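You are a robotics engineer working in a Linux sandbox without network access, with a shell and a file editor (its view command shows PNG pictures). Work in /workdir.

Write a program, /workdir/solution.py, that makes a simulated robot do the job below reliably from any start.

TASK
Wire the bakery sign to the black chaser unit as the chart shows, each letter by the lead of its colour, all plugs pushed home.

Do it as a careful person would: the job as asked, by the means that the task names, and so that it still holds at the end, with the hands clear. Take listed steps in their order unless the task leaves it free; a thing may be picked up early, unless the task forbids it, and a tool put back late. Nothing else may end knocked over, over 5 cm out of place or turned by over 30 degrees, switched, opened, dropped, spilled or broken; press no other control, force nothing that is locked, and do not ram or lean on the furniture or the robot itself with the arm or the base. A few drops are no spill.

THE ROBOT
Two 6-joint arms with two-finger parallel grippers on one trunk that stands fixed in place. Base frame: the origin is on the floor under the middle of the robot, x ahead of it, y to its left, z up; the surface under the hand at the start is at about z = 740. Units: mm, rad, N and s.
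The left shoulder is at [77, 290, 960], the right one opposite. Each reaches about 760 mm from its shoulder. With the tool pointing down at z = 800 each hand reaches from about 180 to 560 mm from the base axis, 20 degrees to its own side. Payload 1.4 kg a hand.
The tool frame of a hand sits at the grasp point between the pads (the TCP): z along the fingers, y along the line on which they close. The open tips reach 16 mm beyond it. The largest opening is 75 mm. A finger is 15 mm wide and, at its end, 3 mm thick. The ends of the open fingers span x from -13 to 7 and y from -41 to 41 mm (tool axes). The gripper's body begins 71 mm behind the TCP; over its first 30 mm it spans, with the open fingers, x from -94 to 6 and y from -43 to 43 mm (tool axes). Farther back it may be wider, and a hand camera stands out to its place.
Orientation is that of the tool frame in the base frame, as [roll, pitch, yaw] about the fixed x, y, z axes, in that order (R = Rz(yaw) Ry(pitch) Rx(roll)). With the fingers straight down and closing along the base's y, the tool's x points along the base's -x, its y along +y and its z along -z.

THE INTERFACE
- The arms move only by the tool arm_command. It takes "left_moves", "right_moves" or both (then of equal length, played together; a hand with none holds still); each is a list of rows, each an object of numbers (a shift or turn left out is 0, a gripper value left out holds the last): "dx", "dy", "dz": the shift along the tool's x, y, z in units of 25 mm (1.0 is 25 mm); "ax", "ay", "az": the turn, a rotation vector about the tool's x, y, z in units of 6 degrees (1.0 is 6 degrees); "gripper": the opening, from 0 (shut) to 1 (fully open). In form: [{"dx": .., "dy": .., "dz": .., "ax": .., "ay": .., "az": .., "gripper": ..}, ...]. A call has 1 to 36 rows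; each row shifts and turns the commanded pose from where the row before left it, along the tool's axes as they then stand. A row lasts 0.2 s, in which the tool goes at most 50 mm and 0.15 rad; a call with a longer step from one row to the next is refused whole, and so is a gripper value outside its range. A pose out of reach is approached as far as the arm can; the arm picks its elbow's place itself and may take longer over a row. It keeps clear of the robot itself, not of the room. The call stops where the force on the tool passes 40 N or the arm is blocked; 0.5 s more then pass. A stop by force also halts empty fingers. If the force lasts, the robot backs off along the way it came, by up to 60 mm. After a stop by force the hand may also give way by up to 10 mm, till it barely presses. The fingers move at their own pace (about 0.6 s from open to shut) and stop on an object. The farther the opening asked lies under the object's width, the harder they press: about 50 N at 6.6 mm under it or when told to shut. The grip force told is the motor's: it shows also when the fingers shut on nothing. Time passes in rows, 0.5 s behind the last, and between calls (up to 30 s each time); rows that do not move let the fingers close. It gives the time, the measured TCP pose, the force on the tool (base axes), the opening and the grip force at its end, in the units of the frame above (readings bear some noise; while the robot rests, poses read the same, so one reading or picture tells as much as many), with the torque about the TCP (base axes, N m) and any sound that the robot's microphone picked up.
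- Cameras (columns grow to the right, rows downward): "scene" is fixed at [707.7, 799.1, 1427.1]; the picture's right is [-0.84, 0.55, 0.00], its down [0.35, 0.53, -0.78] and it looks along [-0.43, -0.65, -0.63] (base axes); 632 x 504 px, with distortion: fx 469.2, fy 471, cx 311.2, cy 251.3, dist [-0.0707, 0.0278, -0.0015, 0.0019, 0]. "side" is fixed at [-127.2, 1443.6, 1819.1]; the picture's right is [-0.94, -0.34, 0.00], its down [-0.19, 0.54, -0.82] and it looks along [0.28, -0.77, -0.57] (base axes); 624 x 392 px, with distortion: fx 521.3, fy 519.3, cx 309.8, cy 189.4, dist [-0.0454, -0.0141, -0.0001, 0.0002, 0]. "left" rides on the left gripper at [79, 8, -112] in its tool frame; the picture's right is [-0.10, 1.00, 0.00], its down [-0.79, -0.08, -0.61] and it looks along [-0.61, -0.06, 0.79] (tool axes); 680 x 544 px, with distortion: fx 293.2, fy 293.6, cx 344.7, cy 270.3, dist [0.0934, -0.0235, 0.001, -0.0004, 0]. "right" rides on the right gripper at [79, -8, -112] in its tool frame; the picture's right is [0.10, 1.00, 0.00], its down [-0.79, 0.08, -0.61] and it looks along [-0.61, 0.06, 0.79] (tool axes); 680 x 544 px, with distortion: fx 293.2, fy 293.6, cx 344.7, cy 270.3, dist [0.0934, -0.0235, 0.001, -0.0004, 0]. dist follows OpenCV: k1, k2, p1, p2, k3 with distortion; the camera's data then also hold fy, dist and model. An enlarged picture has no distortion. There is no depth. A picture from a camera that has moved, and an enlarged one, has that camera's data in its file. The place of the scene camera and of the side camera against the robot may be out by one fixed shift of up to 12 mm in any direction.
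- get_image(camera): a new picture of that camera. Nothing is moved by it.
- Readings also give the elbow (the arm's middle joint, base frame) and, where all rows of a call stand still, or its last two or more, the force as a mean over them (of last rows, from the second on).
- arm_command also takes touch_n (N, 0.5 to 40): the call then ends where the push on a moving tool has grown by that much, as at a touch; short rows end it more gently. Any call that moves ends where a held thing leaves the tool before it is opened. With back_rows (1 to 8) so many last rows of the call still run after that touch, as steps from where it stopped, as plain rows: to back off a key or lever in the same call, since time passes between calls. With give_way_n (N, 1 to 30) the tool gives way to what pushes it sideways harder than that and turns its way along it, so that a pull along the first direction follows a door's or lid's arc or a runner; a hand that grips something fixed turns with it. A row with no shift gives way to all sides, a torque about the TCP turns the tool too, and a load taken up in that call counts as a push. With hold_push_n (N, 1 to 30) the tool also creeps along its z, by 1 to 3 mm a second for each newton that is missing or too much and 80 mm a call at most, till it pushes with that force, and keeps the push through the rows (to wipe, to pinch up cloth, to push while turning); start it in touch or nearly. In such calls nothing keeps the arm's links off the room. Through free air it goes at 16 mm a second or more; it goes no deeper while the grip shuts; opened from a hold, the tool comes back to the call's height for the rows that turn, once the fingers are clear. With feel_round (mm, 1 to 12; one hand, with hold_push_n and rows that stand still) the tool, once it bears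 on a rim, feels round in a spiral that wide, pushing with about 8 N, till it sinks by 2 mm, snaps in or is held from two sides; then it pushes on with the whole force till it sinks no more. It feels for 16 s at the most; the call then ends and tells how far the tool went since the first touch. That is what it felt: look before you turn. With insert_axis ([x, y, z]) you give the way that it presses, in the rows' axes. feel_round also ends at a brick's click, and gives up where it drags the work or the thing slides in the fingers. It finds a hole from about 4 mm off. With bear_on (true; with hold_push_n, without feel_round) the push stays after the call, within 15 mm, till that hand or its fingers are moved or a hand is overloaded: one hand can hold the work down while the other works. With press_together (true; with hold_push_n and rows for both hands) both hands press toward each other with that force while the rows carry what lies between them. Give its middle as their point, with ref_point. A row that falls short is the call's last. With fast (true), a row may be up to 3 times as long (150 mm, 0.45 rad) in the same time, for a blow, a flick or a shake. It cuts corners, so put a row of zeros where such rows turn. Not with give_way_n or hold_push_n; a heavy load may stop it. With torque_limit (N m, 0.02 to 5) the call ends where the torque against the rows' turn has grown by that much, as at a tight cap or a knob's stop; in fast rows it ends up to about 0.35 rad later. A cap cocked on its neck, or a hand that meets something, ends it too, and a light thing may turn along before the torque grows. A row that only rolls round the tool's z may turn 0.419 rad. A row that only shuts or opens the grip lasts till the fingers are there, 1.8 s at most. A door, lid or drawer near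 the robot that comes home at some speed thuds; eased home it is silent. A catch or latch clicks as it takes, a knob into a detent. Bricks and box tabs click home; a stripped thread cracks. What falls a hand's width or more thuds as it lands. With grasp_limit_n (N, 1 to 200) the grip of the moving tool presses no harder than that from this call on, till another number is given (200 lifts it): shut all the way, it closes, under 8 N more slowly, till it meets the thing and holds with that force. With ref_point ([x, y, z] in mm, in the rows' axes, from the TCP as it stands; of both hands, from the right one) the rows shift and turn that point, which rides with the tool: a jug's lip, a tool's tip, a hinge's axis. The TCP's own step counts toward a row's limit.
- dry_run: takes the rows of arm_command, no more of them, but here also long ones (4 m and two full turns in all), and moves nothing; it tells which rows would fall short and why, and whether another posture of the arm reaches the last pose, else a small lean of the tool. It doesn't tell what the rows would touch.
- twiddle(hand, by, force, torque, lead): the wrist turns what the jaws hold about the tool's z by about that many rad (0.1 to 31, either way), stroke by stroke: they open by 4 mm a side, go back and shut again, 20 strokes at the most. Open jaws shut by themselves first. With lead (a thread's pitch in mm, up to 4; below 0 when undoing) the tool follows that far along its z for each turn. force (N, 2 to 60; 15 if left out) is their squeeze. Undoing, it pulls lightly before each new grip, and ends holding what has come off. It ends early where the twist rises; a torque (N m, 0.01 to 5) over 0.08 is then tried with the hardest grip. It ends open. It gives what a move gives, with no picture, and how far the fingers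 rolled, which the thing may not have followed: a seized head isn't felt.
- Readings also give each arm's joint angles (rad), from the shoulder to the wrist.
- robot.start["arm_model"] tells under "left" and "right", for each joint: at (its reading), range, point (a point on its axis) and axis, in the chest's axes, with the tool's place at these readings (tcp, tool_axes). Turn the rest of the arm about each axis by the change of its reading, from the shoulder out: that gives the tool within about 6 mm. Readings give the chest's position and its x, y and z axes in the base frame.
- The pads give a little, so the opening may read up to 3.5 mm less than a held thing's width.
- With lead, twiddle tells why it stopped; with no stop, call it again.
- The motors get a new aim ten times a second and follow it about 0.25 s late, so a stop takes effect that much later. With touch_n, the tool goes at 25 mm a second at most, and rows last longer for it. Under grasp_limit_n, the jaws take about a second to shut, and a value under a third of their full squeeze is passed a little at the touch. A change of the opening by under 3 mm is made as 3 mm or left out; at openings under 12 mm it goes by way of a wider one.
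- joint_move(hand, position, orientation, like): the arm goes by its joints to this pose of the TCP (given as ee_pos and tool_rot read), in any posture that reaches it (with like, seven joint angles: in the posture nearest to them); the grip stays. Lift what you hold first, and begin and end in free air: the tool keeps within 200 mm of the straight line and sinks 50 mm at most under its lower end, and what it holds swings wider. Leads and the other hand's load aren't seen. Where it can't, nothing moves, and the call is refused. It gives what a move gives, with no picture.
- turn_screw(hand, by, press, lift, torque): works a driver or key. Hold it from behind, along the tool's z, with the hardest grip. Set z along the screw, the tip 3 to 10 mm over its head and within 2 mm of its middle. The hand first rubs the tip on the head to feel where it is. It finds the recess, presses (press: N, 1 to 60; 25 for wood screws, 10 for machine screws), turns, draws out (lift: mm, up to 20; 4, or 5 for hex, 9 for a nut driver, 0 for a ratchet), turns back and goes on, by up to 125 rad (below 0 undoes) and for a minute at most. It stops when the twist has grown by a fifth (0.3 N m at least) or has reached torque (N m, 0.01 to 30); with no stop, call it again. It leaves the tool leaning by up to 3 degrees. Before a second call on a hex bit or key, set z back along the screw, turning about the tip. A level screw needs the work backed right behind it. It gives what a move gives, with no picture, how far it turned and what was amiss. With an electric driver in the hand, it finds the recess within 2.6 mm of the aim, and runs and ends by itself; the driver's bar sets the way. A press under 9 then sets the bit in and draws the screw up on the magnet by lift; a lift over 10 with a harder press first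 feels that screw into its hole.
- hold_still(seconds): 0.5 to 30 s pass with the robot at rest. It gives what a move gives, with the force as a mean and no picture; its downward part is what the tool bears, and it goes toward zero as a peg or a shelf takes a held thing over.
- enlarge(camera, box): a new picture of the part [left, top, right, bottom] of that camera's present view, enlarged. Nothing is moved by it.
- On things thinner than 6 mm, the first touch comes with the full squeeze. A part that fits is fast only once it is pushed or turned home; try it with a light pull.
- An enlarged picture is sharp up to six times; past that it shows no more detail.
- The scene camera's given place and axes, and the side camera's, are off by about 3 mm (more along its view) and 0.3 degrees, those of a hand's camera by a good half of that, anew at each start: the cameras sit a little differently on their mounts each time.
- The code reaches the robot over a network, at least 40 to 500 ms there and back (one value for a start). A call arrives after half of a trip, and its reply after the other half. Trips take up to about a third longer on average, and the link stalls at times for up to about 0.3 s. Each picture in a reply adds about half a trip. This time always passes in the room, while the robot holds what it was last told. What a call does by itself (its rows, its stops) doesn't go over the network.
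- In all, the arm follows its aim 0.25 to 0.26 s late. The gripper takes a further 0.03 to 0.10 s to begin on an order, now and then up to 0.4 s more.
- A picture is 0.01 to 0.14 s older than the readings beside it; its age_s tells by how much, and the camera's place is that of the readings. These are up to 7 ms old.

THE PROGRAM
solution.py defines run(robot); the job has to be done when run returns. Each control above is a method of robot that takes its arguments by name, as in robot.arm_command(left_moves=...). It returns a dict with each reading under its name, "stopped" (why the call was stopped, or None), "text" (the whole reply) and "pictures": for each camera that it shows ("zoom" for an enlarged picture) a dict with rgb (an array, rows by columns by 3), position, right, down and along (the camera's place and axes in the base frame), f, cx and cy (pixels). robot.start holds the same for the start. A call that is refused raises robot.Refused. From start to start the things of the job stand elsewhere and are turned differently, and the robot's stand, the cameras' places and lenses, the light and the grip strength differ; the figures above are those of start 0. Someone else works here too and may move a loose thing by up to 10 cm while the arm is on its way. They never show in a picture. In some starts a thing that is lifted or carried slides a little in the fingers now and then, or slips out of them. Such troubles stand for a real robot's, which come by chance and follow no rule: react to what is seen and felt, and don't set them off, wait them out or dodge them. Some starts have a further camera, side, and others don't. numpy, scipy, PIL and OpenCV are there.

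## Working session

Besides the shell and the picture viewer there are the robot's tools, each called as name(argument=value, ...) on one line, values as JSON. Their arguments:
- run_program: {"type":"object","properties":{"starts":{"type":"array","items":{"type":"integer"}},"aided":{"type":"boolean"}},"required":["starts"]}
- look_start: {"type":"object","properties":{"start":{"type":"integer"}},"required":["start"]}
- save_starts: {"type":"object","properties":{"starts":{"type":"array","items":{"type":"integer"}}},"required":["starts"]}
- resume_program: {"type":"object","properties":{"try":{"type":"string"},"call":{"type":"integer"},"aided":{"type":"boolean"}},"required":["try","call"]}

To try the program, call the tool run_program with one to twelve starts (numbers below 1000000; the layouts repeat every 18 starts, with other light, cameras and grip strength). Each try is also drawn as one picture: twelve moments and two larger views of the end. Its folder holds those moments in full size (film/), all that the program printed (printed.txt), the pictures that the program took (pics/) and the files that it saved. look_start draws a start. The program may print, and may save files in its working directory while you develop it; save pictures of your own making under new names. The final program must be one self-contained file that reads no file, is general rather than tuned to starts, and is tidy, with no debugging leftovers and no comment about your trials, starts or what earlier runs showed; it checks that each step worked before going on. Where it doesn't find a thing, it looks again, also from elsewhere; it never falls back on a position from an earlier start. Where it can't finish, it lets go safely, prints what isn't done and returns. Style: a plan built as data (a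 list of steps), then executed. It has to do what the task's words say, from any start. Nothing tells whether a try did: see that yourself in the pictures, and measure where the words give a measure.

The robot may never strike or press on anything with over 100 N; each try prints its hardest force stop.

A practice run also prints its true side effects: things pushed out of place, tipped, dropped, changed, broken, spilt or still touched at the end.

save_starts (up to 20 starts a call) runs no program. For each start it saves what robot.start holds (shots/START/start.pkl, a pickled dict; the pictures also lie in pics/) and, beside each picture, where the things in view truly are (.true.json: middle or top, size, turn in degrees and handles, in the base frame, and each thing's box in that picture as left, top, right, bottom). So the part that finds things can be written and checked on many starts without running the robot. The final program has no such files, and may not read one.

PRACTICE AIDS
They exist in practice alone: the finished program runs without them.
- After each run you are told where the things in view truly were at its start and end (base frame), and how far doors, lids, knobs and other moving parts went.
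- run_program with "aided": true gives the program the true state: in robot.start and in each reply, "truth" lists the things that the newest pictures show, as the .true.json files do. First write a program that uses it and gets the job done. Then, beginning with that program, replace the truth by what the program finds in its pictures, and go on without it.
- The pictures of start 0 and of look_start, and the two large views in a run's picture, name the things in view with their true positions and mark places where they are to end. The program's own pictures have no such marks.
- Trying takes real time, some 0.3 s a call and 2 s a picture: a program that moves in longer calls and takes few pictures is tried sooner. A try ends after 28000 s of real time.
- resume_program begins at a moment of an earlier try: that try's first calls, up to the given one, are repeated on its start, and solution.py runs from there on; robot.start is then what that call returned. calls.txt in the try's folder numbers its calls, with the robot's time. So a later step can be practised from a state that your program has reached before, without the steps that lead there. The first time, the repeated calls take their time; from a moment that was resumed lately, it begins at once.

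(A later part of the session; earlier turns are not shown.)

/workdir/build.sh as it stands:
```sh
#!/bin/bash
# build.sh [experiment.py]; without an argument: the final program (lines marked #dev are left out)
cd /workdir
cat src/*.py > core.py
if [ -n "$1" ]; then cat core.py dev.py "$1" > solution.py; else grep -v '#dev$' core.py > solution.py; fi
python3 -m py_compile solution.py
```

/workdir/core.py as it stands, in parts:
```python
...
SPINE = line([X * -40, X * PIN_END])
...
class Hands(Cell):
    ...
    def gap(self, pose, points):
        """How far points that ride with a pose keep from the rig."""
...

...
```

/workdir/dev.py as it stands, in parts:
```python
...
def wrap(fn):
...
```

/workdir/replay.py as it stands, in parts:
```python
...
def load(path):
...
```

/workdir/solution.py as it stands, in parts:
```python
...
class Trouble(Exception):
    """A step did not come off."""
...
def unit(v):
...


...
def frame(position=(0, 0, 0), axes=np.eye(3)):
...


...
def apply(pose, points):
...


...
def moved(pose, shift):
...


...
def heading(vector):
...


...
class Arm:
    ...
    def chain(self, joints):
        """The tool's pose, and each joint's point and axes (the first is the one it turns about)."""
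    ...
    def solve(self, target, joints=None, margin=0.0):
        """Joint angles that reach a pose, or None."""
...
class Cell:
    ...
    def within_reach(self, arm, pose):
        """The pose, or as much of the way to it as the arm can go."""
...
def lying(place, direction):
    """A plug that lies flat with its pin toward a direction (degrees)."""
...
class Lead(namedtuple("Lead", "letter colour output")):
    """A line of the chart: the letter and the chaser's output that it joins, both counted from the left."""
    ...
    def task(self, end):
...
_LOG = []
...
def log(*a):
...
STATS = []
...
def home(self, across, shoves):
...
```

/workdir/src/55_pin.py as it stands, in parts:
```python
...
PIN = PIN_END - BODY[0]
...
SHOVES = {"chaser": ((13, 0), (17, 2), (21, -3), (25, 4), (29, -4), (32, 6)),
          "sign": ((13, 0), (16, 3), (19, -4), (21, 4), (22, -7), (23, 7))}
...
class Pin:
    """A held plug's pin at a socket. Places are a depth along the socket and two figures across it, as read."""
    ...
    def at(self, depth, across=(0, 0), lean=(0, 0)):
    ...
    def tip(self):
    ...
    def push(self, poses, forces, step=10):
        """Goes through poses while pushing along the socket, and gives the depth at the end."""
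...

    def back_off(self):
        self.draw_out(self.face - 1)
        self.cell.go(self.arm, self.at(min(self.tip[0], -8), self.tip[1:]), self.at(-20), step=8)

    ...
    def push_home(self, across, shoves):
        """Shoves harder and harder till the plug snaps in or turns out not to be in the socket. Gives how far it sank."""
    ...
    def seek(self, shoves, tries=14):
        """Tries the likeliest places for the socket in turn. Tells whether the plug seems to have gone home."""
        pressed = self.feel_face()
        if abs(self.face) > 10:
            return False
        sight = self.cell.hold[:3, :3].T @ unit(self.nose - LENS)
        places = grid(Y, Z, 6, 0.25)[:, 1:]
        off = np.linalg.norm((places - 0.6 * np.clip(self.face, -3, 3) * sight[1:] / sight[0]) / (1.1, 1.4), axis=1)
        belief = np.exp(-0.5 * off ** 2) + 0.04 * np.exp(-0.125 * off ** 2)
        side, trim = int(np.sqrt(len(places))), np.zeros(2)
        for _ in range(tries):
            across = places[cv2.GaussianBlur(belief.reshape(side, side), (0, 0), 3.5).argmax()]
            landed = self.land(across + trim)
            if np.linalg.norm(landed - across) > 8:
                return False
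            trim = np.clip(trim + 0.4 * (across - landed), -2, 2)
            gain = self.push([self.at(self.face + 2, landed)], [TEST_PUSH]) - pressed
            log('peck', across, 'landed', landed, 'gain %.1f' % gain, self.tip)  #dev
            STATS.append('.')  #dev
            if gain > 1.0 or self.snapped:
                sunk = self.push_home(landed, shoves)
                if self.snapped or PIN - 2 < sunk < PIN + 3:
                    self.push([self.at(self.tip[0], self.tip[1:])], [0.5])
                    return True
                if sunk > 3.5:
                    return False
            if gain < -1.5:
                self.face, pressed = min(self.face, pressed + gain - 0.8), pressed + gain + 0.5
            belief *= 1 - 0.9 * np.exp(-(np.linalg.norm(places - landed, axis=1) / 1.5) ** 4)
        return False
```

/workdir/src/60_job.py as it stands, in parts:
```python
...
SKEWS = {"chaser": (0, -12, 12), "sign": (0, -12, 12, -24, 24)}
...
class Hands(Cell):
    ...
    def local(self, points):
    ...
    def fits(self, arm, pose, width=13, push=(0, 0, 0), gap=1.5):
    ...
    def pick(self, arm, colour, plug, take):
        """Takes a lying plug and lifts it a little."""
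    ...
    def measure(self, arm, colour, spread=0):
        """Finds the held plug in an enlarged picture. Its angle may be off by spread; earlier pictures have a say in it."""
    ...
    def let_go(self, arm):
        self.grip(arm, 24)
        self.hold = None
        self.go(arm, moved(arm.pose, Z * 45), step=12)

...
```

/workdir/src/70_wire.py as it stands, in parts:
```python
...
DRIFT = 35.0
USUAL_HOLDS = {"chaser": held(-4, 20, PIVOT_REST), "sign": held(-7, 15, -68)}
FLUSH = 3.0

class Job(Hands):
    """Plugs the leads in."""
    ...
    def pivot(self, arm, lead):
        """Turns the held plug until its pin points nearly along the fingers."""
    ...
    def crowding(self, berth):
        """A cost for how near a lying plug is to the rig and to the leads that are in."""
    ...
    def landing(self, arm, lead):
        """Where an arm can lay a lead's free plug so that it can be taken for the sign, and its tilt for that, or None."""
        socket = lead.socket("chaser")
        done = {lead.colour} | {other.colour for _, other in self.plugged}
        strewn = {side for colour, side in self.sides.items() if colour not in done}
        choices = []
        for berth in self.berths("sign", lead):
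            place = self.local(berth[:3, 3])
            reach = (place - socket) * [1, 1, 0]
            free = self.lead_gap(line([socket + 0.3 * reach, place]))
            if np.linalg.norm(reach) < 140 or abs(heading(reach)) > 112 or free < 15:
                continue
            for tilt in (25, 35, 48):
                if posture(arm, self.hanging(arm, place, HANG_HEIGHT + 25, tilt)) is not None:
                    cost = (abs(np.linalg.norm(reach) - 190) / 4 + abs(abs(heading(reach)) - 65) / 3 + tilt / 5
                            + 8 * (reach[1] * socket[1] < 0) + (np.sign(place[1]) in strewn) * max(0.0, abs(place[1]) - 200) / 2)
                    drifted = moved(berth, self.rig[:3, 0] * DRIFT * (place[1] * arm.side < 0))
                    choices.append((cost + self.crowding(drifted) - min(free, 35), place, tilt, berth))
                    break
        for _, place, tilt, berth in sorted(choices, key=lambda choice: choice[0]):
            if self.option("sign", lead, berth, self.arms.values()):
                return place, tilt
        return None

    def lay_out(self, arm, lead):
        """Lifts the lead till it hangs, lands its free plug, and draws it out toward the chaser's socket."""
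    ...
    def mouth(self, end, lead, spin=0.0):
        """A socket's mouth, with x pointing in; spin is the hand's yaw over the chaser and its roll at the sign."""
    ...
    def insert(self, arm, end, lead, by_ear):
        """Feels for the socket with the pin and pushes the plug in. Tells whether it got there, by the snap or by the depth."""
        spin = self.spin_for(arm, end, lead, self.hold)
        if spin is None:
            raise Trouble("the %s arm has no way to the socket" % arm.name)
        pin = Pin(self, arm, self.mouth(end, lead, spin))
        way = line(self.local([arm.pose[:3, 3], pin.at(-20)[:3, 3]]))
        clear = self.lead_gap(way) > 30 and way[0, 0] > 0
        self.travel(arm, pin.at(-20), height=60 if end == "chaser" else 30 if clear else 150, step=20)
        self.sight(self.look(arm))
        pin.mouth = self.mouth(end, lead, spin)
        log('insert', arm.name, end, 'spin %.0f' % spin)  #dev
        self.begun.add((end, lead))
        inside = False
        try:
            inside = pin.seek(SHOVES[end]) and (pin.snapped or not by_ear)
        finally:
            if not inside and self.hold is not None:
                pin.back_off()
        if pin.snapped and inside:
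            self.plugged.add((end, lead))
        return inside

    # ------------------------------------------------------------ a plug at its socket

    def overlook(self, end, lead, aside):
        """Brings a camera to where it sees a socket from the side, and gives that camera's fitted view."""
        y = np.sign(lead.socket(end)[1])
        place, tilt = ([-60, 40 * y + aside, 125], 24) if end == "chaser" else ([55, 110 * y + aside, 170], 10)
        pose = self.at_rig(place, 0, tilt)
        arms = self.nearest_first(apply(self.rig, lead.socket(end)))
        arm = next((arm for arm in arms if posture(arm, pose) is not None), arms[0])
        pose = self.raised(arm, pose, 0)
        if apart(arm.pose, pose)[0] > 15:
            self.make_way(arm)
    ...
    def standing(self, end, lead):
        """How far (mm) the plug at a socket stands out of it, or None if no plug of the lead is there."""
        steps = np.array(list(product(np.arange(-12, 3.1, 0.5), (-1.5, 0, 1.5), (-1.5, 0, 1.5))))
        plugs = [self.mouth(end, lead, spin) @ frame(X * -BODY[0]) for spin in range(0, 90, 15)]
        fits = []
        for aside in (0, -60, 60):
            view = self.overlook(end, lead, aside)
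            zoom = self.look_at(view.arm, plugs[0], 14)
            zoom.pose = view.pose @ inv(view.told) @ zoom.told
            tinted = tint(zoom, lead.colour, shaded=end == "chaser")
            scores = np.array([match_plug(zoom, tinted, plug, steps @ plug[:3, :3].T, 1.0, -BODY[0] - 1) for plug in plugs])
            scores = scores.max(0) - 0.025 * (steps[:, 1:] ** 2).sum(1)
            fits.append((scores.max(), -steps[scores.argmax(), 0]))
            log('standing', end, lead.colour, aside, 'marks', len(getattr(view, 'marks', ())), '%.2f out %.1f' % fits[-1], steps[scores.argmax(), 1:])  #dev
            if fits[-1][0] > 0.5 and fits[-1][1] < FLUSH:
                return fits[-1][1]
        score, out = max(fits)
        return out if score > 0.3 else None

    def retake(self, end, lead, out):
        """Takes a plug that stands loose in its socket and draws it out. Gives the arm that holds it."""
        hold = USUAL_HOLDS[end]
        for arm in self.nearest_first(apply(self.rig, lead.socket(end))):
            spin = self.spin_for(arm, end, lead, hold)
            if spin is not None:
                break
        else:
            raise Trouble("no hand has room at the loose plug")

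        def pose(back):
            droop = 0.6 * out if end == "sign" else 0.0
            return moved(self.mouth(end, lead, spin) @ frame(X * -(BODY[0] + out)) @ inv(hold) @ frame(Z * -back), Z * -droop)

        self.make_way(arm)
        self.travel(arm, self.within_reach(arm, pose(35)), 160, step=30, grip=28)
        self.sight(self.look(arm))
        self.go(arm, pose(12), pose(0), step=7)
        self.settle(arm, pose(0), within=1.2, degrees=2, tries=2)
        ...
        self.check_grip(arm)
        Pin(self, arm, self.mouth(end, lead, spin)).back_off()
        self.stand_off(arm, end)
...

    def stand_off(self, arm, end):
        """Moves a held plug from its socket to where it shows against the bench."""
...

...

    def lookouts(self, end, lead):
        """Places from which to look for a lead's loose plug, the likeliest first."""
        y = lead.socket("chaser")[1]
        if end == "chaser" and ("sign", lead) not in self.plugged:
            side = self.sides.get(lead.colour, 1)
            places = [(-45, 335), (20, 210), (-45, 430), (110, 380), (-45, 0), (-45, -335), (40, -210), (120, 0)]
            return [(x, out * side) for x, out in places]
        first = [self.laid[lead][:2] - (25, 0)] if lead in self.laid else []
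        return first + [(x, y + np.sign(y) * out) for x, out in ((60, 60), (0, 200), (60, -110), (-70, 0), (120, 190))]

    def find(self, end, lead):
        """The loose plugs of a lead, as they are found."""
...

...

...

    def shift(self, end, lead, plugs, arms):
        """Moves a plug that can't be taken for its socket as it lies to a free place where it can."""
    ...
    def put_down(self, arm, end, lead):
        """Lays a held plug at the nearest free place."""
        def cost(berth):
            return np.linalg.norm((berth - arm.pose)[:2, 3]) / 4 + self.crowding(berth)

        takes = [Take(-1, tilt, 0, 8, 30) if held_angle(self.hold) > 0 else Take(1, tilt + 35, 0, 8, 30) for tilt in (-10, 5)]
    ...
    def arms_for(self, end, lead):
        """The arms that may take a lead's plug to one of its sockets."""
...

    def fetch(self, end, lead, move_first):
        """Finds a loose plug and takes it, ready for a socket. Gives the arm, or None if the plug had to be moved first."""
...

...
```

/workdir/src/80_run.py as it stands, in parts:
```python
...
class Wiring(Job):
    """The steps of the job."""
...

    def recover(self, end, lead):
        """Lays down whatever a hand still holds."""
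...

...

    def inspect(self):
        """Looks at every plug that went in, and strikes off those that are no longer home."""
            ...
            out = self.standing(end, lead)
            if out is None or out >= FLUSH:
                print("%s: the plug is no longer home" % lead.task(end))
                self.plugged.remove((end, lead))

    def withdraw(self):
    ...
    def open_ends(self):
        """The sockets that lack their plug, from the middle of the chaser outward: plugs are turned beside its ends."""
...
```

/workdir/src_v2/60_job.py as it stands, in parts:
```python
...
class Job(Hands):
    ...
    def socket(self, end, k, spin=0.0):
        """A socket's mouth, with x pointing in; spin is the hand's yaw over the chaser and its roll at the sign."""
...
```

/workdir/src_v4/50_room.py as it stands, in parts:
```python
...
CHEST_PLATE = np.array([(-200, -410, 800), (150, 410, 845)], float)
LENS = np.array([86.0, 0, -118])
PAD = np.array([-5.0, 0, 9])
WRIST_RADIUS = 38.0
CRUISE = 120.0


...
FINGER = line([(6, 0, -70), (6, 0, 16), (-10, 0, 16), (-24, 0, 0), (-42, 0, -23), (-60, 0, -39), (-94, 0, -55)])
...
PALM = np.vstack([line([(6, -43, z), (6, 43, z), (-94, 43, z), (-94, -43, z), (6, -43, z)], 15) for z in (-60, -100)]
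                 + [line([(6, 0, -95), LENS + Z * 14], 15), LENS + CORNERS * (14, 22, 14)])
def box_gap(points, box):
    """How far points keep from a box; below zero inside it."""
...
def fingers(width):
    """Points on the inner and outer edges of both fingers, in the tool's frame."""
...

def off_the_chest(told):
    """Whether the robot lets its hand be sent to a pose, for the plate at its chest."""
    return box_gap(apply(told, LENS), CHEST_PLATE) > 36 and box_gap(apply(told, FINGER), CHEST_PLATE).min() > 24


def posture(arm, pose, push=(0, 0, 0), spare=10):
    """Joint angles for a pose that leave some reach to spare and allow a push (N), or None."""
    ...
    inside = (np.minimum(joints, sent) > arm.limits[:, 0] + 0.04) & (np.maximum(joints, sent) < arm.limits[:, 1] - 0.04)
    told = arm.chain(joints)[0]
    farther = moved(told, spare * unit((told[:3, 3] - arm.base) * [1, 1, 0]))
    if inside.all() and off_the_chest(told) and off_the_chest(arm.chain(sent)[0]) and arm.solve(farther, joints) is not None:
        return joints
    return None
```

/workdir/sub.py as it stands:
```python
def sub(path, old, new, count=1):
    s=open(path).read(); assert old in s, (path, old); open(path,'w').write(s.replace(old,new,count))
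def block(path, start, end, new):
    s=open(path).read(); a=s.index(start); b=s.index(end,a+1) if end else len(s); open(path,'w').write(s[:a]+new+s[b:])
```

```bash
cd /workdir; python3 - <<'E'
from sub import *
# room
block('src/50_room.py','def off_the_chest','def posture','''def off_the_chest(told):
    """Whether the robot lets its hand be sent to a pose, for the plate at its chest."""
    return all(box_gap(apply(told, points), CHEST_PLATE).min() > least for points, least in ((LENS, 36), (FINGER, 24), (PALM, 19)))


''')
sub('src/50_room.py','''    told = arm.chain(joints)[0]
    farther = moved(told, spare * unit((told[:3, 3] - arm.base) * [1, 1, 0]))
    if inside.all() and off_the_chest(told) and off_the_chest(arm.chain(sent)[0]) and arm.solve(farther, joints) is not None:
        return joints
    return None
''','''    told, points, _ = arm.chain(joints)
    clear = np.hypot(*points[2, :2]) > ELBOW_ROOM and off_the_chest(told) and off_the_chest(arm.chain(sent)[0])
    farther = moved(told, spare * unit((told[:3, 3] - arm.base) * [1, 1, 0]))
    return joints if inside.all() and clear and arm.solve(farther, joints) is not None else None
''')
sub('src/50_room.py','WRIST_RADIUS = 38.0\n','WRIST_RADIUS = 38.0\nELBOW_ROOM = 169.0\n')
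sub('src/60_job.py','self.go(arm, moved(arm.pose, Z * 45), step=12)','self.go(arm, self.within_reach(arm, moved(arm.pose, Z * 45)), step=12)')
# pin
sub('src/55_pin.py','''        if abs(self.face) > 10:
            return False
''','''        if self.face < -9:
            raise Trouble("something holds the plug back")
        if self.face > 10:
            return False
''')
sub('src/55_pin.py','''                if self.snapped or PIN - 2 < sunk < PIN + 3:
                    self.push([self.at(self.tip[0], self.tip[1:])], [0.5])
                    return True
''','''                if self.snapped or PIN - 2 < sunk < PIN + 3:
                    return True
''')
sub('src/55_pin.py','''    def back_off(self):''','''    def ease(self):
        self.push([self.at(self.tip[0], self.tip[1:])], [0.5])

    def back_off(self):''')
# wire
sub('src/70_wire.py','FLUSH = 3.0','FLUSH = {"chaser": 2.2, "sign": 3.2}')
block('src/70_wire.py','''        if pin.snapped and inside:''','    # ------------------------------------------------------------ a plug at its socket','''        if inside:
            self.leave(pin, end, lead)
        return inside

    def leave(self, pin, end, lead):
        """Lets go of a plug that is home."""
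        self.plugged.add((end, lead))
        self.begun.discard((end, lead))
        pin.ease()
        self.let_go(pin.arm)

    def seat(self, arm, end, lead, spread):
        """Brings a held plug, whose angle is known within a spread, home."""
        if end == "chaser" and ("sign", lead) not in self.plugged:
            self.lay_out(arm, lead)
        for attempt in range(3):
            self.measure(arm, lead.colour, 20 if attempt else spread)
            if self.insert(arm, end, lead, by_ear=attempt < 2):
                return
            self.stand_off(arm, end)
        self.begun.discard((end, lead))
        raise Trouble("the plug does not go in")

''')
sub('src/70_wire.py','''            if fits[-1][0] > 0.5 and fits[-1][1] < FLUSH:
                return fits[-1][1]
        score, out = max(fits)
        return out if score > 0.3 else None
''','''            if fits[-1][0] > 0.55 and fits[-1][1] < FLUSH[end]:
                return fits[-1][1]
        score, out = max(fits)
        return out if score > 0.45 else max(out, PIN - 2) if score > 0.25 else None
''')
sub('src/70_wire.py','''        """Takes a plug that stands loose in its socket and draws it out. Gives the arm that holds it."""''','''        """Takes hold of a plug that stands so far out of its socket, and gives its pin."""''')
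sub('src/70_wire.py','no hand has room at the loose plug','no hand has room at the plug')
block('src/70_wire.py','''        Pin(self, arm, self.mouth(end, lead, spin)).back_off()''','    def stand_off','''        pin = Pin(self, arm, self.mouth(end, lead, spin))
        pin.face = pin.tip[0] + out - PIN
        return pin

    def redo(self, pin, end, lead):
        """Draws a plug out of its socket and puts it in again."""
        pin.back_off()
        self.stand_off(pin.arm, end)
        self.measure(pin.arm, lead.colour, 20)
        self.seat(pin.arm, end, lead, 20)

    def mend(self, end, lead, out):
        """Sends home a plug that stands in its socket."""
        pin = self.retake(end, lead, out)
        if out < PIN - 2:
            pin.push_home(pin.tip[1:], SHOVES[end])
        if pin.snapped or out < 3.5:
            self.leave(pin, end, lead)
        else:
            self.redo(pin, end, lead)

    def lay_anew(self, lead):
        """Takes a lead off the chaser and puts it back, so that its free plug is laid out afresh."""
        STATS.append('(anew)')  #dev
        self.plugged.remove(("chaser", lead))
        self.begun.add(("chaser", lead))
        self.redo(self.retake("chaser", lead, 0.0), "chaser", lead)

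''')
block('src/70_wire.py','    def lookouts','    def find(self','''    def lookouts(self, end, lead):
        """Places from which to look for a lead's loose plug, the likeliest first."""
        first = [self.laid[lead][:2] - (25, 0)] if lead in self.laid else []
        if end == "chaser" and ("sign", lead) not in self.plugged:
            side = np.sign(first[0][1] or 1) if first else self.sides.get(lead.colour, 1)
            places = [(-45, 335), (20, 210), (-45, 430), (110, 380), (-45, 0), (-45, -335), (40, -210), (120, 0)]
            return first + [(x, out * side) for x, out in places]
        y = lead.socket("chaser")[1]
        return first + [(x, y + np.sign(y) * out) for x, out in ((60, 60), (0, 200), (60, -110), (-70, 0), (120, 190))]

''')
sub('src/70_wire.py','''            return np.linalg.norm((berth - arm.pose)[:2, 3]) / 4 + self.crowding(berth)
''','''            return np.linalg.norm((berth - arm.pose)[:2, 3]) / 4 + self.crowding(berth) - min(self.local(berth[:3, 3])[0], 40) / 2
''')
sub('src/70_wire.py','abs(heading(reach)) > 112 or free < 15','place[0] < 25 or free < 15')
block('src/70_wire.py','    def fetch(self',None,'''    def folded(self, lead, plug):
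        """Whether a free plug points back to the chaser, so that its cable would come between the fingers."""
        return unit((plug[:3, 3] - apply(self.rig, lead.socket("chaser")))[:2]) @ plug[:2, 0] < -0.35

    def plug_in(self, end, lead, move_first):
        """One go at a socket. It may end with the plug only moved to a better place."""
        out = self.standing(end, lead) if (end, lead) in self.begun else None
        self.begun.discard((end, lead))
        if out is not None:
            return self.mend(end, lead, out)
        arms = self.arms_for(end, lead)
        plugs, option = [], None
        for plug in self.find(end, lead):
            plugs.append(plug)
            option = self.option(end, lead, plug, arms, SKEWS[end])
            if option:
                break
        if not plugs:
            self.begun.add((end, lead))
            raise Trouble("no loose plug of this colour is to be seen")
        if end == "sign" and self.folded(lead, plugs[-1]):
            return self.lay_anew(lead)
        if option is None or move_first:
            return self.shift(end, lead, plugs[-1:] if option else sorted(plugs, key=lambda plug: plug[0, 3]), arms)
        arm, take = option
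        log('take', arm.name, take)  #dev
        self.pick(arm, lead.colour, plugs[-1], take)
        if end == "chaser":
            self.pivot(arm, lead)
        return self.seat(arm, end, lead, 20 if end == "chaser" else 0)
''')
block('src/80_run.py','    def recover','    def inspect','''    def recover(self, lead):
        """Lays down whatever a hand still holds."""
        end = "sign" if ("chaser", lead) in self.plugged else "chaser"
        for arm in self.arms.values():
            try:
                if self.hold is not None and self.widths[0] < arm.width < self.widths[1]:
                    self.put_down(arm, end, lead)
            finally:
                if arm.width < 16:
                    self.let_go(arm)

    def wire(self, end, lead):
        """Has goes at a socket until its plug is home."""
        misses = 0
        for go in range(10 if end == "sign" else 7):
            if end == "sign" and ("chaser", lead) not in self.plugged:
                raise Trouble("its other end is not in")
            try:
                if end == "sign" and go == 5:
                    self.lay_anew(lead)
                self.plug_in(end, lead, move_first=misses % 3 == 2)
                misses = 0
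            except Exception as trouble:
                print("%s: %s" % (lead.task(end), trouble))
                log('TROUBLE', trouble if isinstance(trouble, Trouble) else _tb.format_exc())  #dev
                STATS.append('T')  #dev
                misses += 1
                self.recover(lead)
            if (end, lead) in self.plugged:
                return
        raise Trouble("it did not come off in several goes")

''')
sub('src/80_run.py','''            if out is None or out >= FLUSH:
                print("%s: the plug is no longer home" % lead.task(end))
                self.plugged.remove((end, lead))
''','''            if out is None or out >= FLUSH[end]:
                print("%s: the plug does not look home" % lead.task(end))
                self.plugged.remove((end, lead))
                self.begun.add((end, lead))
''')
E
./build.sh ew.py; cat > a35.py <<'E'
"""handover berths"""
import pickle, numpy as np, replay, time
m=replay.load('solution.py'); m.REC=type('R',(),dict(calls=[],truth=None,time=0))
st=pickle.load(open('shots/0/start.pkl','rb'))
for rx,ry in ((270,-20),(275,40),(280,95),(330,-70),(335,40),(335,90),(390,-40),(390,0),(390,40),(385,100)):
    c=m.Wiring(type('R',(),dict(start=st))()); c.rig=m.frame([rx,ry,776])
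    c.leads=[m.Lead(k,col,k) for k,col in enumerate(("green", "red", "yellow", "blue", "white", "orange"))]
    c.sides=dict(green=-1,red=1,yellow=-1,blue=1,white=1,orange=-1); out=[]; t0=time.time()
    c.pick=lambda *a:None; c.set_down=lambda *a:None
    for end,lead in c.open_ends():
        if end=='chaser':
            arms=c.arms_for(end,lead); s=c.sides[lead.colour]
            a=c.arms['left' if s>0 else 'right']
            other=a not in arms
            if other:
                a=arms[0]
                try: c.shift(end,lead,[c.rig@m.lying([-20,s*330-ry,-29.6],180)],arms); out.append('HANDOVER '+m._LOG[-1].split(' to ')[1])
                except m.Trouble: out.append('NO HANDOVER')
            p,t=c.landing(a,lead)
            out.append('%s(%d,%d)t%d'%(lead.colour[0],p[0],p[1],t))
        c.plugged.add((end,lead))
    print((rx,ry),' '.join(out),'%.0fs'%(time.time()-t0))
E
OMP_NUM_THREADS=1 python3 a35.py
```

```text
(270, -20) b(64,-198)t35 y(64,198)t25 w(72,-185)t35 r(95,224)t25 g(64,278)t48 o(64,-278)t25 5s
(275, 40) y(64,198)t48 b(64,-198)t25 w(72,-185)t25 r(95,224)t25 g(56,255)t48 o(64,-278)t25 5s
(280, 95) y(64,198)t48 b(64,-198)t25 w(72,-185)t25 r(95,224)t25 g(125,172)t48 o(64,-278)t25 5s
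(330, -70) b(64,-198)t48 y(64,198)t25 w(72,-185)t48 r(95,224)t25 g(64,278)t48 o(64,-278)t25 5s
(335, 40) y(64,198)t48 b(64,-198)t35 w(72,-185)t35 r(95,224)t25 g(72,225)t48 o(64,-278)t25 5s
(335, 90) y(107,-166)t25 b(64,-198)t25 w(72,-185)t25 r(95,224)t25 HANDOVER rig [ -40.  -240.   -29.6] h -150 (0, -18, 18) g(95,264)t25 o(64,-278)t25 13s
(390, -40) b(64,-198)t48 y(64,198)t35 w(72,-185)t48 r(95,224)t25 g(64,278)t48 o(64,-278)t25 5s
(390, 0) y(64,198)t48 b(64,-198)t48 w(72,-185)t48 r(95,224)t25 g(28,262)t48 o(64,-278)t25 5s
(390, 40) y(64,198)t48 b(64,-198)t35 w(72,-185)t35 r(95,224)t25 HANDOVER rig [ -80.  -160.   -29.6] h 150 (0, -18, 18) g(95,264)t25 o(64,-278)t25 16s
(385, 100) y(107,-166)t25 b(64,-198)t35 w(72,-185)t25 r(95,224)t25 HANDOVER rig [ -80.  -240.   -29.6] h -150 (0, -18, 18) g(95,264)t25 o(64,-278)t25 14s
```

```bash
cd /workdir; python3 - <<'E'
from sub import *
sub('src/70_wire.py','''            if np.linalg.norm(reach) < 140 or place[0] < 25 or free < 15:
''','''            drifted = moved(berth, self.rig[:3, 0] * DRIFT * (place[1] * arm.side < 0))
            if np.linalg.norm(reach) < 140 or place[0] < 25 or free < 15 or self.gap(drifted, SPINE) < 10:
''')
sub('src/70_wire.py','''                    drifted = moved(berth, self.rig[:3, 0] * DRIFT * (place[1] * arm.side < 0))
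                    choices''','''                    choices''')
E
cat > ew3.py <<'E'

# practice: lay leads anew, and mend plugs that are home
DONE = set(); K = lambda: int(abs(REC.start['left_ee_pos'][0]) * 10) % 2
_plug_in = Job.plug_in
def plug_in(self, end, lead, move_first):
    if end == 'sign' and lead not in DONE and lead.output % 2 == K():
        DONE.add(lead); self.lay_anew(lead)
    return _plug_in(self, end, lead, move_first)
Job.plug_in = plug_in
_inspect = Wiring.inspect
def inspect(self):
    _inspect(self)
    if 'i' in DONE: return
    DONE.add('i')
    for end, lead in sorted(self.plugged):
        if (lead.output + 3 * (end == 'sign')) % 4 == K():
            self.plugged.remove((end, lead)); self.begun.add((end, lead))
Wiring.inspect = inspect
run = wrap(whole)
E
./build.sh ew3.py; OMP_NUM_THREADS=1 python3 a35.py | grep "^(2"
```

```text
(270, -20) b(64,-198)t35 y(64,198)t25 w(72,-185)t35 r(95,224)t25 g(64,278)t48 o(64,-278)t25 5s
(275, 40) y(64,198)t48 b(64,-198)t25 w(72,-185)t25 r(95,224)t25 g(56,255)t48 o(64,-278)t25 5s
(280, 95) y(64,198)t48 b(64,-198)t25 w(72,-185)t25 r(95,224)t25 HANDOVER rig [ -40.  -240.   -29.6] h 180 (0, -18, 18) g(95,264)t25 o(64,-278)t25 11s
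```

run_program(starts=[6,3,20,23], aided=true)

```text
start 6: the program ran to its end; ended at 1581 s after 786 calls; force stops 0; side effects: none; picture: runs/037_start6/film.png
truly, at the start (base frame, mm): green jumper lead middle [457.0, -202.0, 745.0]; green barrel plug middle [304.0, -192.0, 746.0], turned -99.0 degrees; green barrel plug middle [609.0, -197.0, 746.0], turned -88.0 degrees; red jumper lead middle [438.0, 374.0, 743.0]; red barrel plug middle [287.0, 352.0, 746.0], turned -82.0 degrees; red barrel plug middle [590.0, 398.0, 746.0], turned -82.0 degrees; yellow jumper lead middle [472.0, -305.0, 743.0]; yellow barrel plug middle [318.0, -311.0, 746.0], turned -88.0 degrees; yellow barrel plug middle [625.0, -299.0, 746.0], turned -88.0 degrees; blue jumper lead middle [365.0, 387.0, 743.0]; blue barrel plug middle [212.0, 374.0, 746.0], turned -86.0 degrees; blue barrel plug middle [518.0, 396.0, 746.0], turned -93.0 degrees; white jumper lead middle [408.0, 436.0, 743.0]; white barrel plug middle [255.0, 432.0, 746.0], turned -88.0 degrees; white barrel plug middle [561.0, 441.0, 746.0], turned -88.0 degrees; orange jumper lead middle [397.0, -192.0, 743.0]
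truly, at the end (base frame, mm): green jumper lead middle [318.0, 255.0, 791.0]; green barrel plug middle [443.0, 295.0, 770.0], turned 148.0 degrees; green barrel plug middle [282.0, 190.0, 788.0], turned -8.0 degrees; red jumper lead middle [340.0, 154.0, 785.0]; red barrel plug middle [282.0, 151.0, 788.0], turned -171.0 degrees; red barrel plug middle [443.0, 213.0, 770.0], turned -10.0 degrees; yellow jumper lead middle [344.0, 104.0, 775.0]; yellow barrel plug middle [281.0, 110.0, 788.0], turned -13.0 degrees; yellow barrel plug middle [443.0, 131.0, 770.0], turned -90.0 degrees; blue jumper lead middle [338.0, 55.0, 776.0]; blue barrel plug middle [281.0, 71.0, 788.0], turned -168.0 degrees; blue barrel plug middle [443.0, 49.0, 770.0], turned -89.0 degrees; white jumper lead middle [340.0, 5.0, 778.0]; white barrel plug middle [282.0, 30.0, 788.0], turned -157.0 degrees; white barrel plug middle [443.0, -33.0, 769.0], turned -152.0 degrees; orange jumper lead middle [342.0, -39.0, 789.0]
plug the green lead into output 1: the plug does not turn in the fingers
plug the green lead into output 1: the plug does not turn in the fingers
All twelve plugs are home.
 yC:.17 yS:.16 bC:.17 bS:(anew).17.16 wC:.17 wS:..13 rC:.13 rS:(anew).13.13 gC:TTs.17 gS:.13 oC:.17 oS:(anew).17........23!.13 yS:23! rC:30! oC:32!

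start 3: the program ran to its end; ended at 1313 s after 738 calls; force stops 2, the hardest at 40 N; side effects: none; picture: runs/037_start3/film.png
truly, at the start (base frame, mm): green jumper lead middle [557.0, -270.0, 745.0]; green barrel plug middle [412.0, -218.0, 746.0], turned -110.0 degrees; green barrel plug middle [705.0, -297.0, 746.0], turned -89.0 degrees; red jumper lead middle [558.0, 347.0, 743.0]; red barrel plug middle [413.0, 304.0, 746.0], turned -74.0 degrees; red barrel plug middle [708.0, 367.0, 746.0], turned -93.0 degrees; yellow jumper lead middle [445.0, -348.0, 743.0]; yellow barrel plug middle [292.0, -339.0, 746.0], turned -93.0 degrees; yellow barrel plug middle [598.0, -357.0, 746.0], turned -93.0 degrees; blue jumper lead middle [489.0, 320.0, 745.0]; blue barrel plug middle [337.0, 333.0, 746.0], turned -98.0 degrees; blue barrel plug middle [640.0, 332.0, 746.0], turned -77.0 degrees; white jumper lead middle [447.0, 427.0, 743.0]; white barrel plug middle [298.0, 463.0, 746.0], turned -104.0 degrees; white barrel plug middle [596.0, 391.0, 746.0], turned -104.0 degrees; orange jumper lead middle [574.0, -235.0, 743.0]
truly, at the end (base frame, mm): green jumper lead middle [441.0, 175.0, 781.0]; green barrel plug middle [381.0, 140.0, 788.0], turned -116.0 degrees; green barrel plug middle [543.0, 245.0, 770.0], turned 11.0 degrees; red jumper lead middle [440.0, 108.0, 780.0]; red barrel plug middle [382.0, 100.0, 788.0], turned -122.0 degrees; red barrel plug middle [543.0, 163.0, 770.0], turned -30.0 degrees; yellow jumper lead middle [438.0, 52.0, 777.0]; yellow barrel plug middle [381.0, 60.0, 788.0], turned -37.0 degrees; yellow barrel plug middle [543.0, 81.0, 770.0], turned 77.0 degrees; blue jumper lead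 middle [440.0, 28.0, 777.0]; blue barrel plug middle [382.0, 20.0, 788.0], turned -130.0 degrees; blue barrel plug middle [543.0, -1.0, 769.0], turned -90.0 degrees; white jumper lead middle [441.0, -39.0, 774.0]; white barrel plug middle [382.0, -20.0, 788.0], turned -138.0 degrees; white barrel plug middle [543.0, -83.0, 770.0], turned -178.0 degrees; orange jumper lead middle [443.0, -99.0, 777.0]
All twelve plugs are home.
 yC:.17 yS:(anew).17.13 bC:.13 bS:.13 wC:.13 wS:(anew).13..16 rC:.17 rS:.13 gC:s.25 gS:(anew).21.16 oC:.13 oS:.19 wC:32! rS:23! gC:32! oS:23!

start 20: the program ran to its end; ended at 2874 s after 1453 calls; force stops 4, the hardest at 40 N; side effects: none; picture: runs/037_start20/film.png
truly, at the start (base frame, mm): green jumper lead middle [597.0, -190.0, 743.0]; green barrel plug middle [444.0, -186.0, 746.0], turned -92.0 degrees; green barrel plug middle [751.0, -194.0, 746.0], turned -92.0 degrees; red jumper lead middle [534.0, 500.0, 743.0]; red barrel plug middle [381.0, 493.0, 746.0], turned -87.0 degrees; red barrel plug middle [687.0, 509.0, 746.0], turned -85.0 degrees; yellow jumper lead middle [485.0, -293.0, 743.0]; yellow barrel plug middle [333.0, -273.0, 746.0], turned -97.0 degrees; yellow barrel plug middle [637.0, -311.0, 746.0], turned -97.0 degrees; blue jumper lead middle [572.0, 391.0, 743.0]; blue barrel plug middle [421.0, 362.0, 746.0], turned -79.0 degrees; blue barrel plug middle [722.0, 421.0, 746.0], turned -79.0 degrees; white jumper lead middle [450.0, 461.0, 743.0]; white barrel plug middle [305.0, 412.0, 746.0], turned -75.0 degrees; white barrel plug middle [583.0, 534.0, 747.0], turned -55.0 degrees; orange jumper lead middle [484.0, -207.0, 743.0]
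truly, at the end (base frame, mm): green jumper lead middle [414.0, 205.0, 799.0]; green barrel plug middle [381.0, 190.0, 788.0], turned -109.0 degrees; green barrel plug middle [412.0, 241.0, 746.0], turned 24.0 degrees; red jumper lead middle [441.0, 158.0, 777.0]; red barrel plug middle [382.0, 150.0, 788.0], turned -117.0 degrees; red barrel plug middle [543.0, 213.0, 770.0], turned -18.0 degrees; yellow jumper lead middle [438.0, 104.0, 776.0]; yellow barrel plug middle [382.0, 110.0, 788.0], turned -31.0 degrees; yellow barrel plug middle [543.0, 131.0, 770.0], turned -1.0 degrees; blue jumper lead middle [446.0, 77.0, 777.0]; blue barrel plug middle [382.0, 70.0, 788.0], turned -124.0 degrees; blue barrel plug middle [543.0, 49.0, 770.0], turned 6.0 degrees; white jumper lead middle [442.0, 13.0, 774.0]; white barrel plug middle [382.0, 30.0, 788.0], turned -129.0 degrees; white barrel plug middle [543.0, -33.0, 770.0], turned -90.0 degrees; orange jumper lead middle [444.0, -46.0, 781.0]
plug the green lead into letter B: the plug has left the fingers
Could not plug the green lead into letter B: its other end is not in
plug the green lead into output 1: the plug has left the fingers
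plug the green lead into output 1: something holds the plug back
plug the green lead into letter B: the plug is not where it was
plug the green lead into letter B: the plug is not where it was
plug the green lead into letter B: the plug is not where it was
Could not plug the green lead into letter B: it did not come off in several goes
Could not plug the green lead into letter B: it did not come off in several goes
Not done: plug the green lead into letter B
 yC:.17 yS:(anew).13.16 bC:.17 bS:...............16 wC:.13 wS:(anew).17.13 rC:..13 rS:.16 gC:s.29 gS:(anew)T oC:...21 oS:..16 wC:32! rS:23! gC:TT32! gS:(anew).17(anew).13sTsTsT(anew)..13(anew).17(anew).13(anew).17(anew).17(anew).17 oS:23! gS:(anew).17(anew).17(anew).13(anew).17(anew)..13(anew).13(anew).17(anew).17(anew).13(anew).17(anew).13

start 23: the program ran to its end; ended at 1245 s after 684 calls; force stops 0; side effects: none; picture: runs/037_start23/film.png
truly, at the start (base frame, mm): green jumper lead middle [460.0, -358.0, 743.0]; green barrel plug middle [307.0, -357.0, 746.0], turned -90.0 degrees; green barrel plug middle [613.0, -357.0, 746.0], turned -90.0 degrees; red jumper lead middle [482.0, 314.0, 744.0]; red barrel plug middle [344.0, 250.0, 746.0], turned -67.0 degrees; red barrel plug middle [621.0, 379.0, 746.0], turned -67.0 degrees; yellow jumper lead middle [428.0, -411.0, 743.0]; yellow barrel plug middle [275.0, -418.0, 746.0], turned -87.0 degrees; yellow barrel plug middle [581.0, -402.0, 746.0], turned -87.0 degrees; blue jumper lead middle [518.0, 285.0, 744.0]; blue barrel plug middle [366.0, 292.0, 747.0], turned -94.0 degrees; blue barrel plug middle [671.0, 285.0, 746.0], turned -89.0 degrees; white jumper lead middle [442.0, 307.0, 743.0]; white barrel plug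 middle [290.0, 317.0, 746.0], turned -94.0 degrees; white barrel plug middle [595.0, 304.0, 746.0], turned -89.0 degrees; orange jumper lead middle [408.0, -279.0, 743.0]
truly, at the end (base frame, mm): green jumper lead middle [380.0, 153.0, 774.0]; green barrel plug middle [332.0, 90.0, 788.0], turned -34.0 degrees; green barrel plug middle [493.0, 195.0, 770.0], turned -4.0 degrees; red jumper lead middle [394.0, 54.0, 787.0]; red barrel plug middle [331.0, 51.0, 788.0], turned -148.0 degrees; red barrel plug middle [493.0, 113.0, 769.0], turned 15.0 degrees; yellow jumper lead middle [389.0, 45.0, 779.0]; yellow barrel plug middle [331.0, 10.0, 788.0], turned -25.0 degrees; yellow barrel plug middle [493.0, 31.0, 770.0], turned -90.0 degrees; blue jumper lead middle [387.0, -13.0, 775.0]; blue barrel plug middle [332.0, -29.0, 788.0], turned -119.0 degrees; blue barrel plug middle [493.0, -51.0, 769.0], turned -90.0 degrees; white jumper lead middle [388.0, -93.0, 778.0]; white barrel plug middle [331.0, -69.0, 788.0], turned -144.0 degrees; white barrel plug middle [493.0, -133.0, 769.0], turned 180.0 degrees; orange jumper lead middle [391.0, -147.0, 779.0]
All twelve plugs are home.
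 bC:.17 bS:(anew).25.19 yC:.17 yS:.13 wC:.25 wS:.16 rC:.21 rS:(anew).21.13 gC:.17 gS:.16 oC:.17 oS:(anew).13.13 yS:23! rC:32! oC:28!
```

```bash
cd /workdir; awk '/=====/{p=/green lead/} p' runs/037_start20/log.txt | grep -v "heard\|shove\|peck\|face:\|standing" | cut -c1-190 | head -90
```

```text
 443 ===== plug the green lead into output 1 t=896
 446 survey right green [('0.88', 'rig [  63.  -273.2  -29.6] h -177')] [array([  59., -276.,  -29.]), array([ 366., -287.,  -29.])]
 447 close look 1.00 q 0.96 rig [  62.5 -272.3  -29.6] h -177 moved [-0.5  0.9  0.1]
 449 survey right green [] [array([  59., -276.,  -29.]), array([ 366., -287.,  -29.])]
 451 survey right green [] [array([  59., -276.,  -29.]), array([ 366., -287.,  -29.])]
 453 survey right green [('0.85', 'rig [ 363.1 -284.7  -29.6] h -0')] [array([  59., -276.,  -29.]), array([ 366., -287.,  -29.])]
 454 close look 1.00 q 0.98 rig [ 362.8 -282.5  -29.9] h -1 moved [-0.4  2.2 -0.2]
 454 shift right Take(way=-1, tilt=15, roll=0, back=5, opening=26, skew=0) to rig [ -40.  -200.   -29.6] h -177 (0, -18, 18)
 456 close look 1.00 q 0.99 rig [  62.6 -272.4  -29.6] h -178 moved [ 0.3 -0.  -0.1]
 461 shut 12.70 off [-0.4 -2.4  1.8]
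 469 survey right green [('0.97', 'rig [ -38.1 -202.   -29.6] h -177')] [array([ -42., -204.,  -29.]), array([ 253., -275.,  -29.])]
 469 take left Take(way=-1, tilt=5, roll=0, back=10.5, opening=30, skew=0)
 472 close look 1.00 q 0.94 rig [ -36.3 -202.4  -29.4] h -178 moved [ 1.9 -0.4  0.2]
 477 shut 12.70 off [-0.9  0.9  2.1]
 483 in hand 0.65 c [ 8.4  1.  10.5] g 95.0 tip [31.3  1.   8.5] guess c [ 5.   0.  12.6] g 95.2
 488 pivoted [ 49.4 112.8   3.6] 12.70
 491 in hand 0.64 c [-5.2  0.7 21.5] g 15.1 tip [ 0.8  0.5 43.7] guess c [-2.   1.  22.1] g 24.0
 491 landing [ 95.  264.5 -29.6] 25
 495 in hand 0.75 c [-7.9  1.2 25.2] g 34.7 tip [ 5.2  1.3 44.1] guess c [-5.2  0.7 21.5] g 15.1
 497 insert left chaser spin -49
 513 ===== plug the green lead into letter B t=1051
 519 TROUBLE the plug has left the fingers
 519 FAILED its other end is not in
 672 ===== plug the green lead into output 1 t=1377
 681 TROUBLE the plug has left the fingers
 685 survey left green [('0.97', 'rig [106.9 244.7 -29.6] h 93')] [array([-2., 98., 13.]), array([106., 243., -29.])]
 685 take left Take(way=-1, tilt=-10, roll=0, back=10.5, opening=30, skew=0)
 687 close look 1.00 q 0.84 rig [108.3 242.4 -29.8] h 92 moved [ 1.5 -2.3 -0.2]
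 692 shut 12.40 off [-0.4 -0.4 -0.2]
 698 in hand 0.50 c [ 4.4  0.6 11.9] g 79.8 tip [27.   0.7 16. ] guess c [ 5.3  0.  13.2] g 79.9
 703 pivoted [ 48.7 112.6   6.2] 12.70
 706 in hand 0.75 c [-7.9  0.9 24.1] g 29.7 tip [ 3.5  0.9 44.1] guess c [-2.7  0.  19.9] g 24.0
 706 landing [ 95.  264.5 -29.6] 25
 710 in hand 0.71 c [-6.4  1.1 23.9] g 30.3 tip [ 5.2  1.  43.8] guess c [-7.9  0.9 24.1] g 29.7
 712 insert left chaser spin -34
 719 TROUBLE something holds the plug back
 741 ===== plug the green lead into letter B t=1531
 743 survey left green [('0.85', 'rig [ 20.2 145.5 -29.6] h -45')] [array([-1., 98., 13.]), array([ 18., 145., -26.])]
 744 close look 1.00 q 0.99 rig [ 19.2 147.6 -29.7] h -44 moved [-0.9  2.1 -0. ]
 755 in hand 0.73 c [-7.3  1.3 22.7] g 27.3 tip [ 3.2  1.1 43.1] guess c [-4.  0. 20.] g 24.0
 755 landing [ 95.  264.5 -29.6] 25
 759 in hand 0.71 c [-7.   1.3 23.4] g 27.4 tip [ 3.6  1.3 43.8] guess c [-7.3  1.3 22.7] g 27.3
 761 insert left chaser spin -34
 776 survey left green [('0.99', 'rig [ 38.3 145.1 -29.6] h -78')] [array([-2., 99., 13.]), array([ 39., 143., -29.])]
 787 in hand 0.79 c [-3.6  1.9 19.8] g 25.3 tip [ 6.2  1.4 40.6] guess c [-4.  0. 20.] g 24.0
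 787 landing [ 95.  264.5 -29.6] 25
 791 in hand 0.79 c [-2.   0.6 20.4] g 25.3 tip [ 7.9  0.6 41.2] guess c [-3.6  1.9 19.8] g 25.3
 793 insert left chaser spin -19
 807 survey left green [('0.98', 'rig [ 43.7 136.2 -29.6] h -60')] [array([-1., 98., 13.]), array([ 43., 134., -29.])]
 807 shift left Take(way=1, tilt=45, roll=0, back=12, opening=22, skew=-15) to rig [ 80.3 195.8 -29.6] h 10 (0, -18, 18)
 809 close look 0.89 q 0.86 rig [ 44.9 134.8 -29.2] h 120 moved [ 1.2 -1.5  0.4]
 809 TROUBLE the plug is not where it was
 811 survey left green [('0.97', 'rig [ 43.9 136.5 -29.6] h -60')] [array([-1., 98., 13.]), array([ 43., 134., -29.])]
 811 shift left Take(way=1, tilt=45, roll=-15, back=12, opening=22, skew=0) to rig [ 80.3 195.8 -29.6] h 10 (0, -18, 18)
 813 close look 0.89 q 0.61 rig [ 46.9 135.3 -29.6] h 131 moved [ 3.  -1.2  0. ]
 813 TROUBLE the plug is not where it was
 815 survey left green [('0.97', 'rig [ 43.8 136.4 -29.6] h -60')] [array([-1., 98., 13.]), array([ 43., 134., -29.])]
 815 shift left Take(way=1, tilt=45, roll=0, back=12, opening=22, skew=-15) to rig [ 80.3 195.8 -29.6] h 10 (0, -18, 18)
 817 close look 0.92 q 0.83 rig [ 44.9 134.4 -29.2] h 120 moved [ 1.1 -2.1  0.4]
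 817 TROUBLE the plug is not where it was
 828 in hand 0.71 c [-4.5  0.6 21.7] g 27.2 tip [ 6.1  0.4 42.1] guess c [-4.  0. 20.] g 24.0
 828 landing [ 95.  264.5 -29.6] 25
 832 in hand 0.76 c [-5.   0.9 21.1] g 27.3 tip [ 5.6  0.8 41.5] guess c [-4.5  0.6 21.7] g 27.2
 834 insert left chaser spin -19
 846    [stopped: stopped in row 5 (left hand): the force on the tool passed its limit at 40 N (the readings are from after the stop); the commanded pose is now the measured one]
 851 survey left green [('0.98', 'rig [ 37.3 144.5 -29.6] h -75')] [array([-2., 98., 13.]), array([ 37., 143., -29.])]
 863 in hand 0.77 c [-6.1  0.8 20.9] g 24.9 tip [ 3.6  0.7 41.8] guess c [-4.  0. 20.] g 24.0
 863 landing [ 95.  264.5 -29.6] 25
 867 in hand 0.83 c [-6.2  0.6 21.6] g 25.0 tip [ 3.5  0.5 42.5] guess c [-6.1  0.8 20.9] g 24.9
 869 insert left chaser spin -19
 884 survey left green [('0.99', 'rig [ 28.7 151.2 -29.6] h -63')] [array([-2., 99., 13.]), array([ 28., 149., -29.])]
 896 in hand 0.78 c [-2.2  1.  20.9] g 24.8 tip [ 7.5  1.  41.8] guess c [-4.  0. 20.] g 24.0
 896 landing [ 95.  264.5 -29.6] 25
 900 in hand 0.79 c [-2.1  1.1 20.9] g 24.7 tip [ 7.6  1.1 41.8] guess c [-2.2  1.  20.9] g 24.8
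 902 insert left chaser spin -19
 916 survey left green [('0.96', 'rig [ 26.8 149.2 -29.6] h -54')] [array([-2., 98., 13.]), array([ 26., 148., -29.])]
 926 in hand 0.75 c [-5.2  1.3 21.7] g 24.8 tip [ 4.4  1.3 42.6] guess c [-4.  0. 20.] g 24.0
 926 landing [ 95.  264.5 -29.6] 25
 930 in hand 0.77 c [-4.8  1.  21.2] g 24.6 tip [ 4.8  1.1 42.1] guess c [-5.2  1.3 21.7] g 24.8
 932 insert left chaser spin -19
 947 survey left green [('0.98', 'rig [ 26.6 149.8 -29.6] h -57')] [array([-2., 99., 13.]), array([ 26., 148., -29.])]
 959 in hand 0.75 c [-4.   0.8 20.2] g 24.8 tip [ 5.7  0.7 41. ] guess c [-4.  0. 20.] g 24.0
 959 landing [ 95.  264.5 -29.6] 25
 963 in hand 0.77 c [-4.4  0.9 21.1] g 24.7 tip [ 5.2  0.9 42. ] guess c [-4.   0.8 20.2] g 24.8
 965 insert left chaser spin -19
 980 survey left green [('0.99', 'rig [ 28.8 150.5 -29.6] h -60')] [array([-2., 98., 13.]), array([ 28., 149., -29.])]
 992 in hand 0.75 c [-8.2  1.  22.5] g 24.6 tip [ 1.4  0.9 43.4] guess c [-4.  0. 20.] g 24.0
 992 landing [ 95.  264.5 -29.6] 25
 996 in hand 0.78 c [-8.3  1.  22.3] g 24.5 tip [ 1.2  1.1 43.2] guess c [-8.2  1.  22.5] g 24.6
 998 insert left chaser spin -19
```

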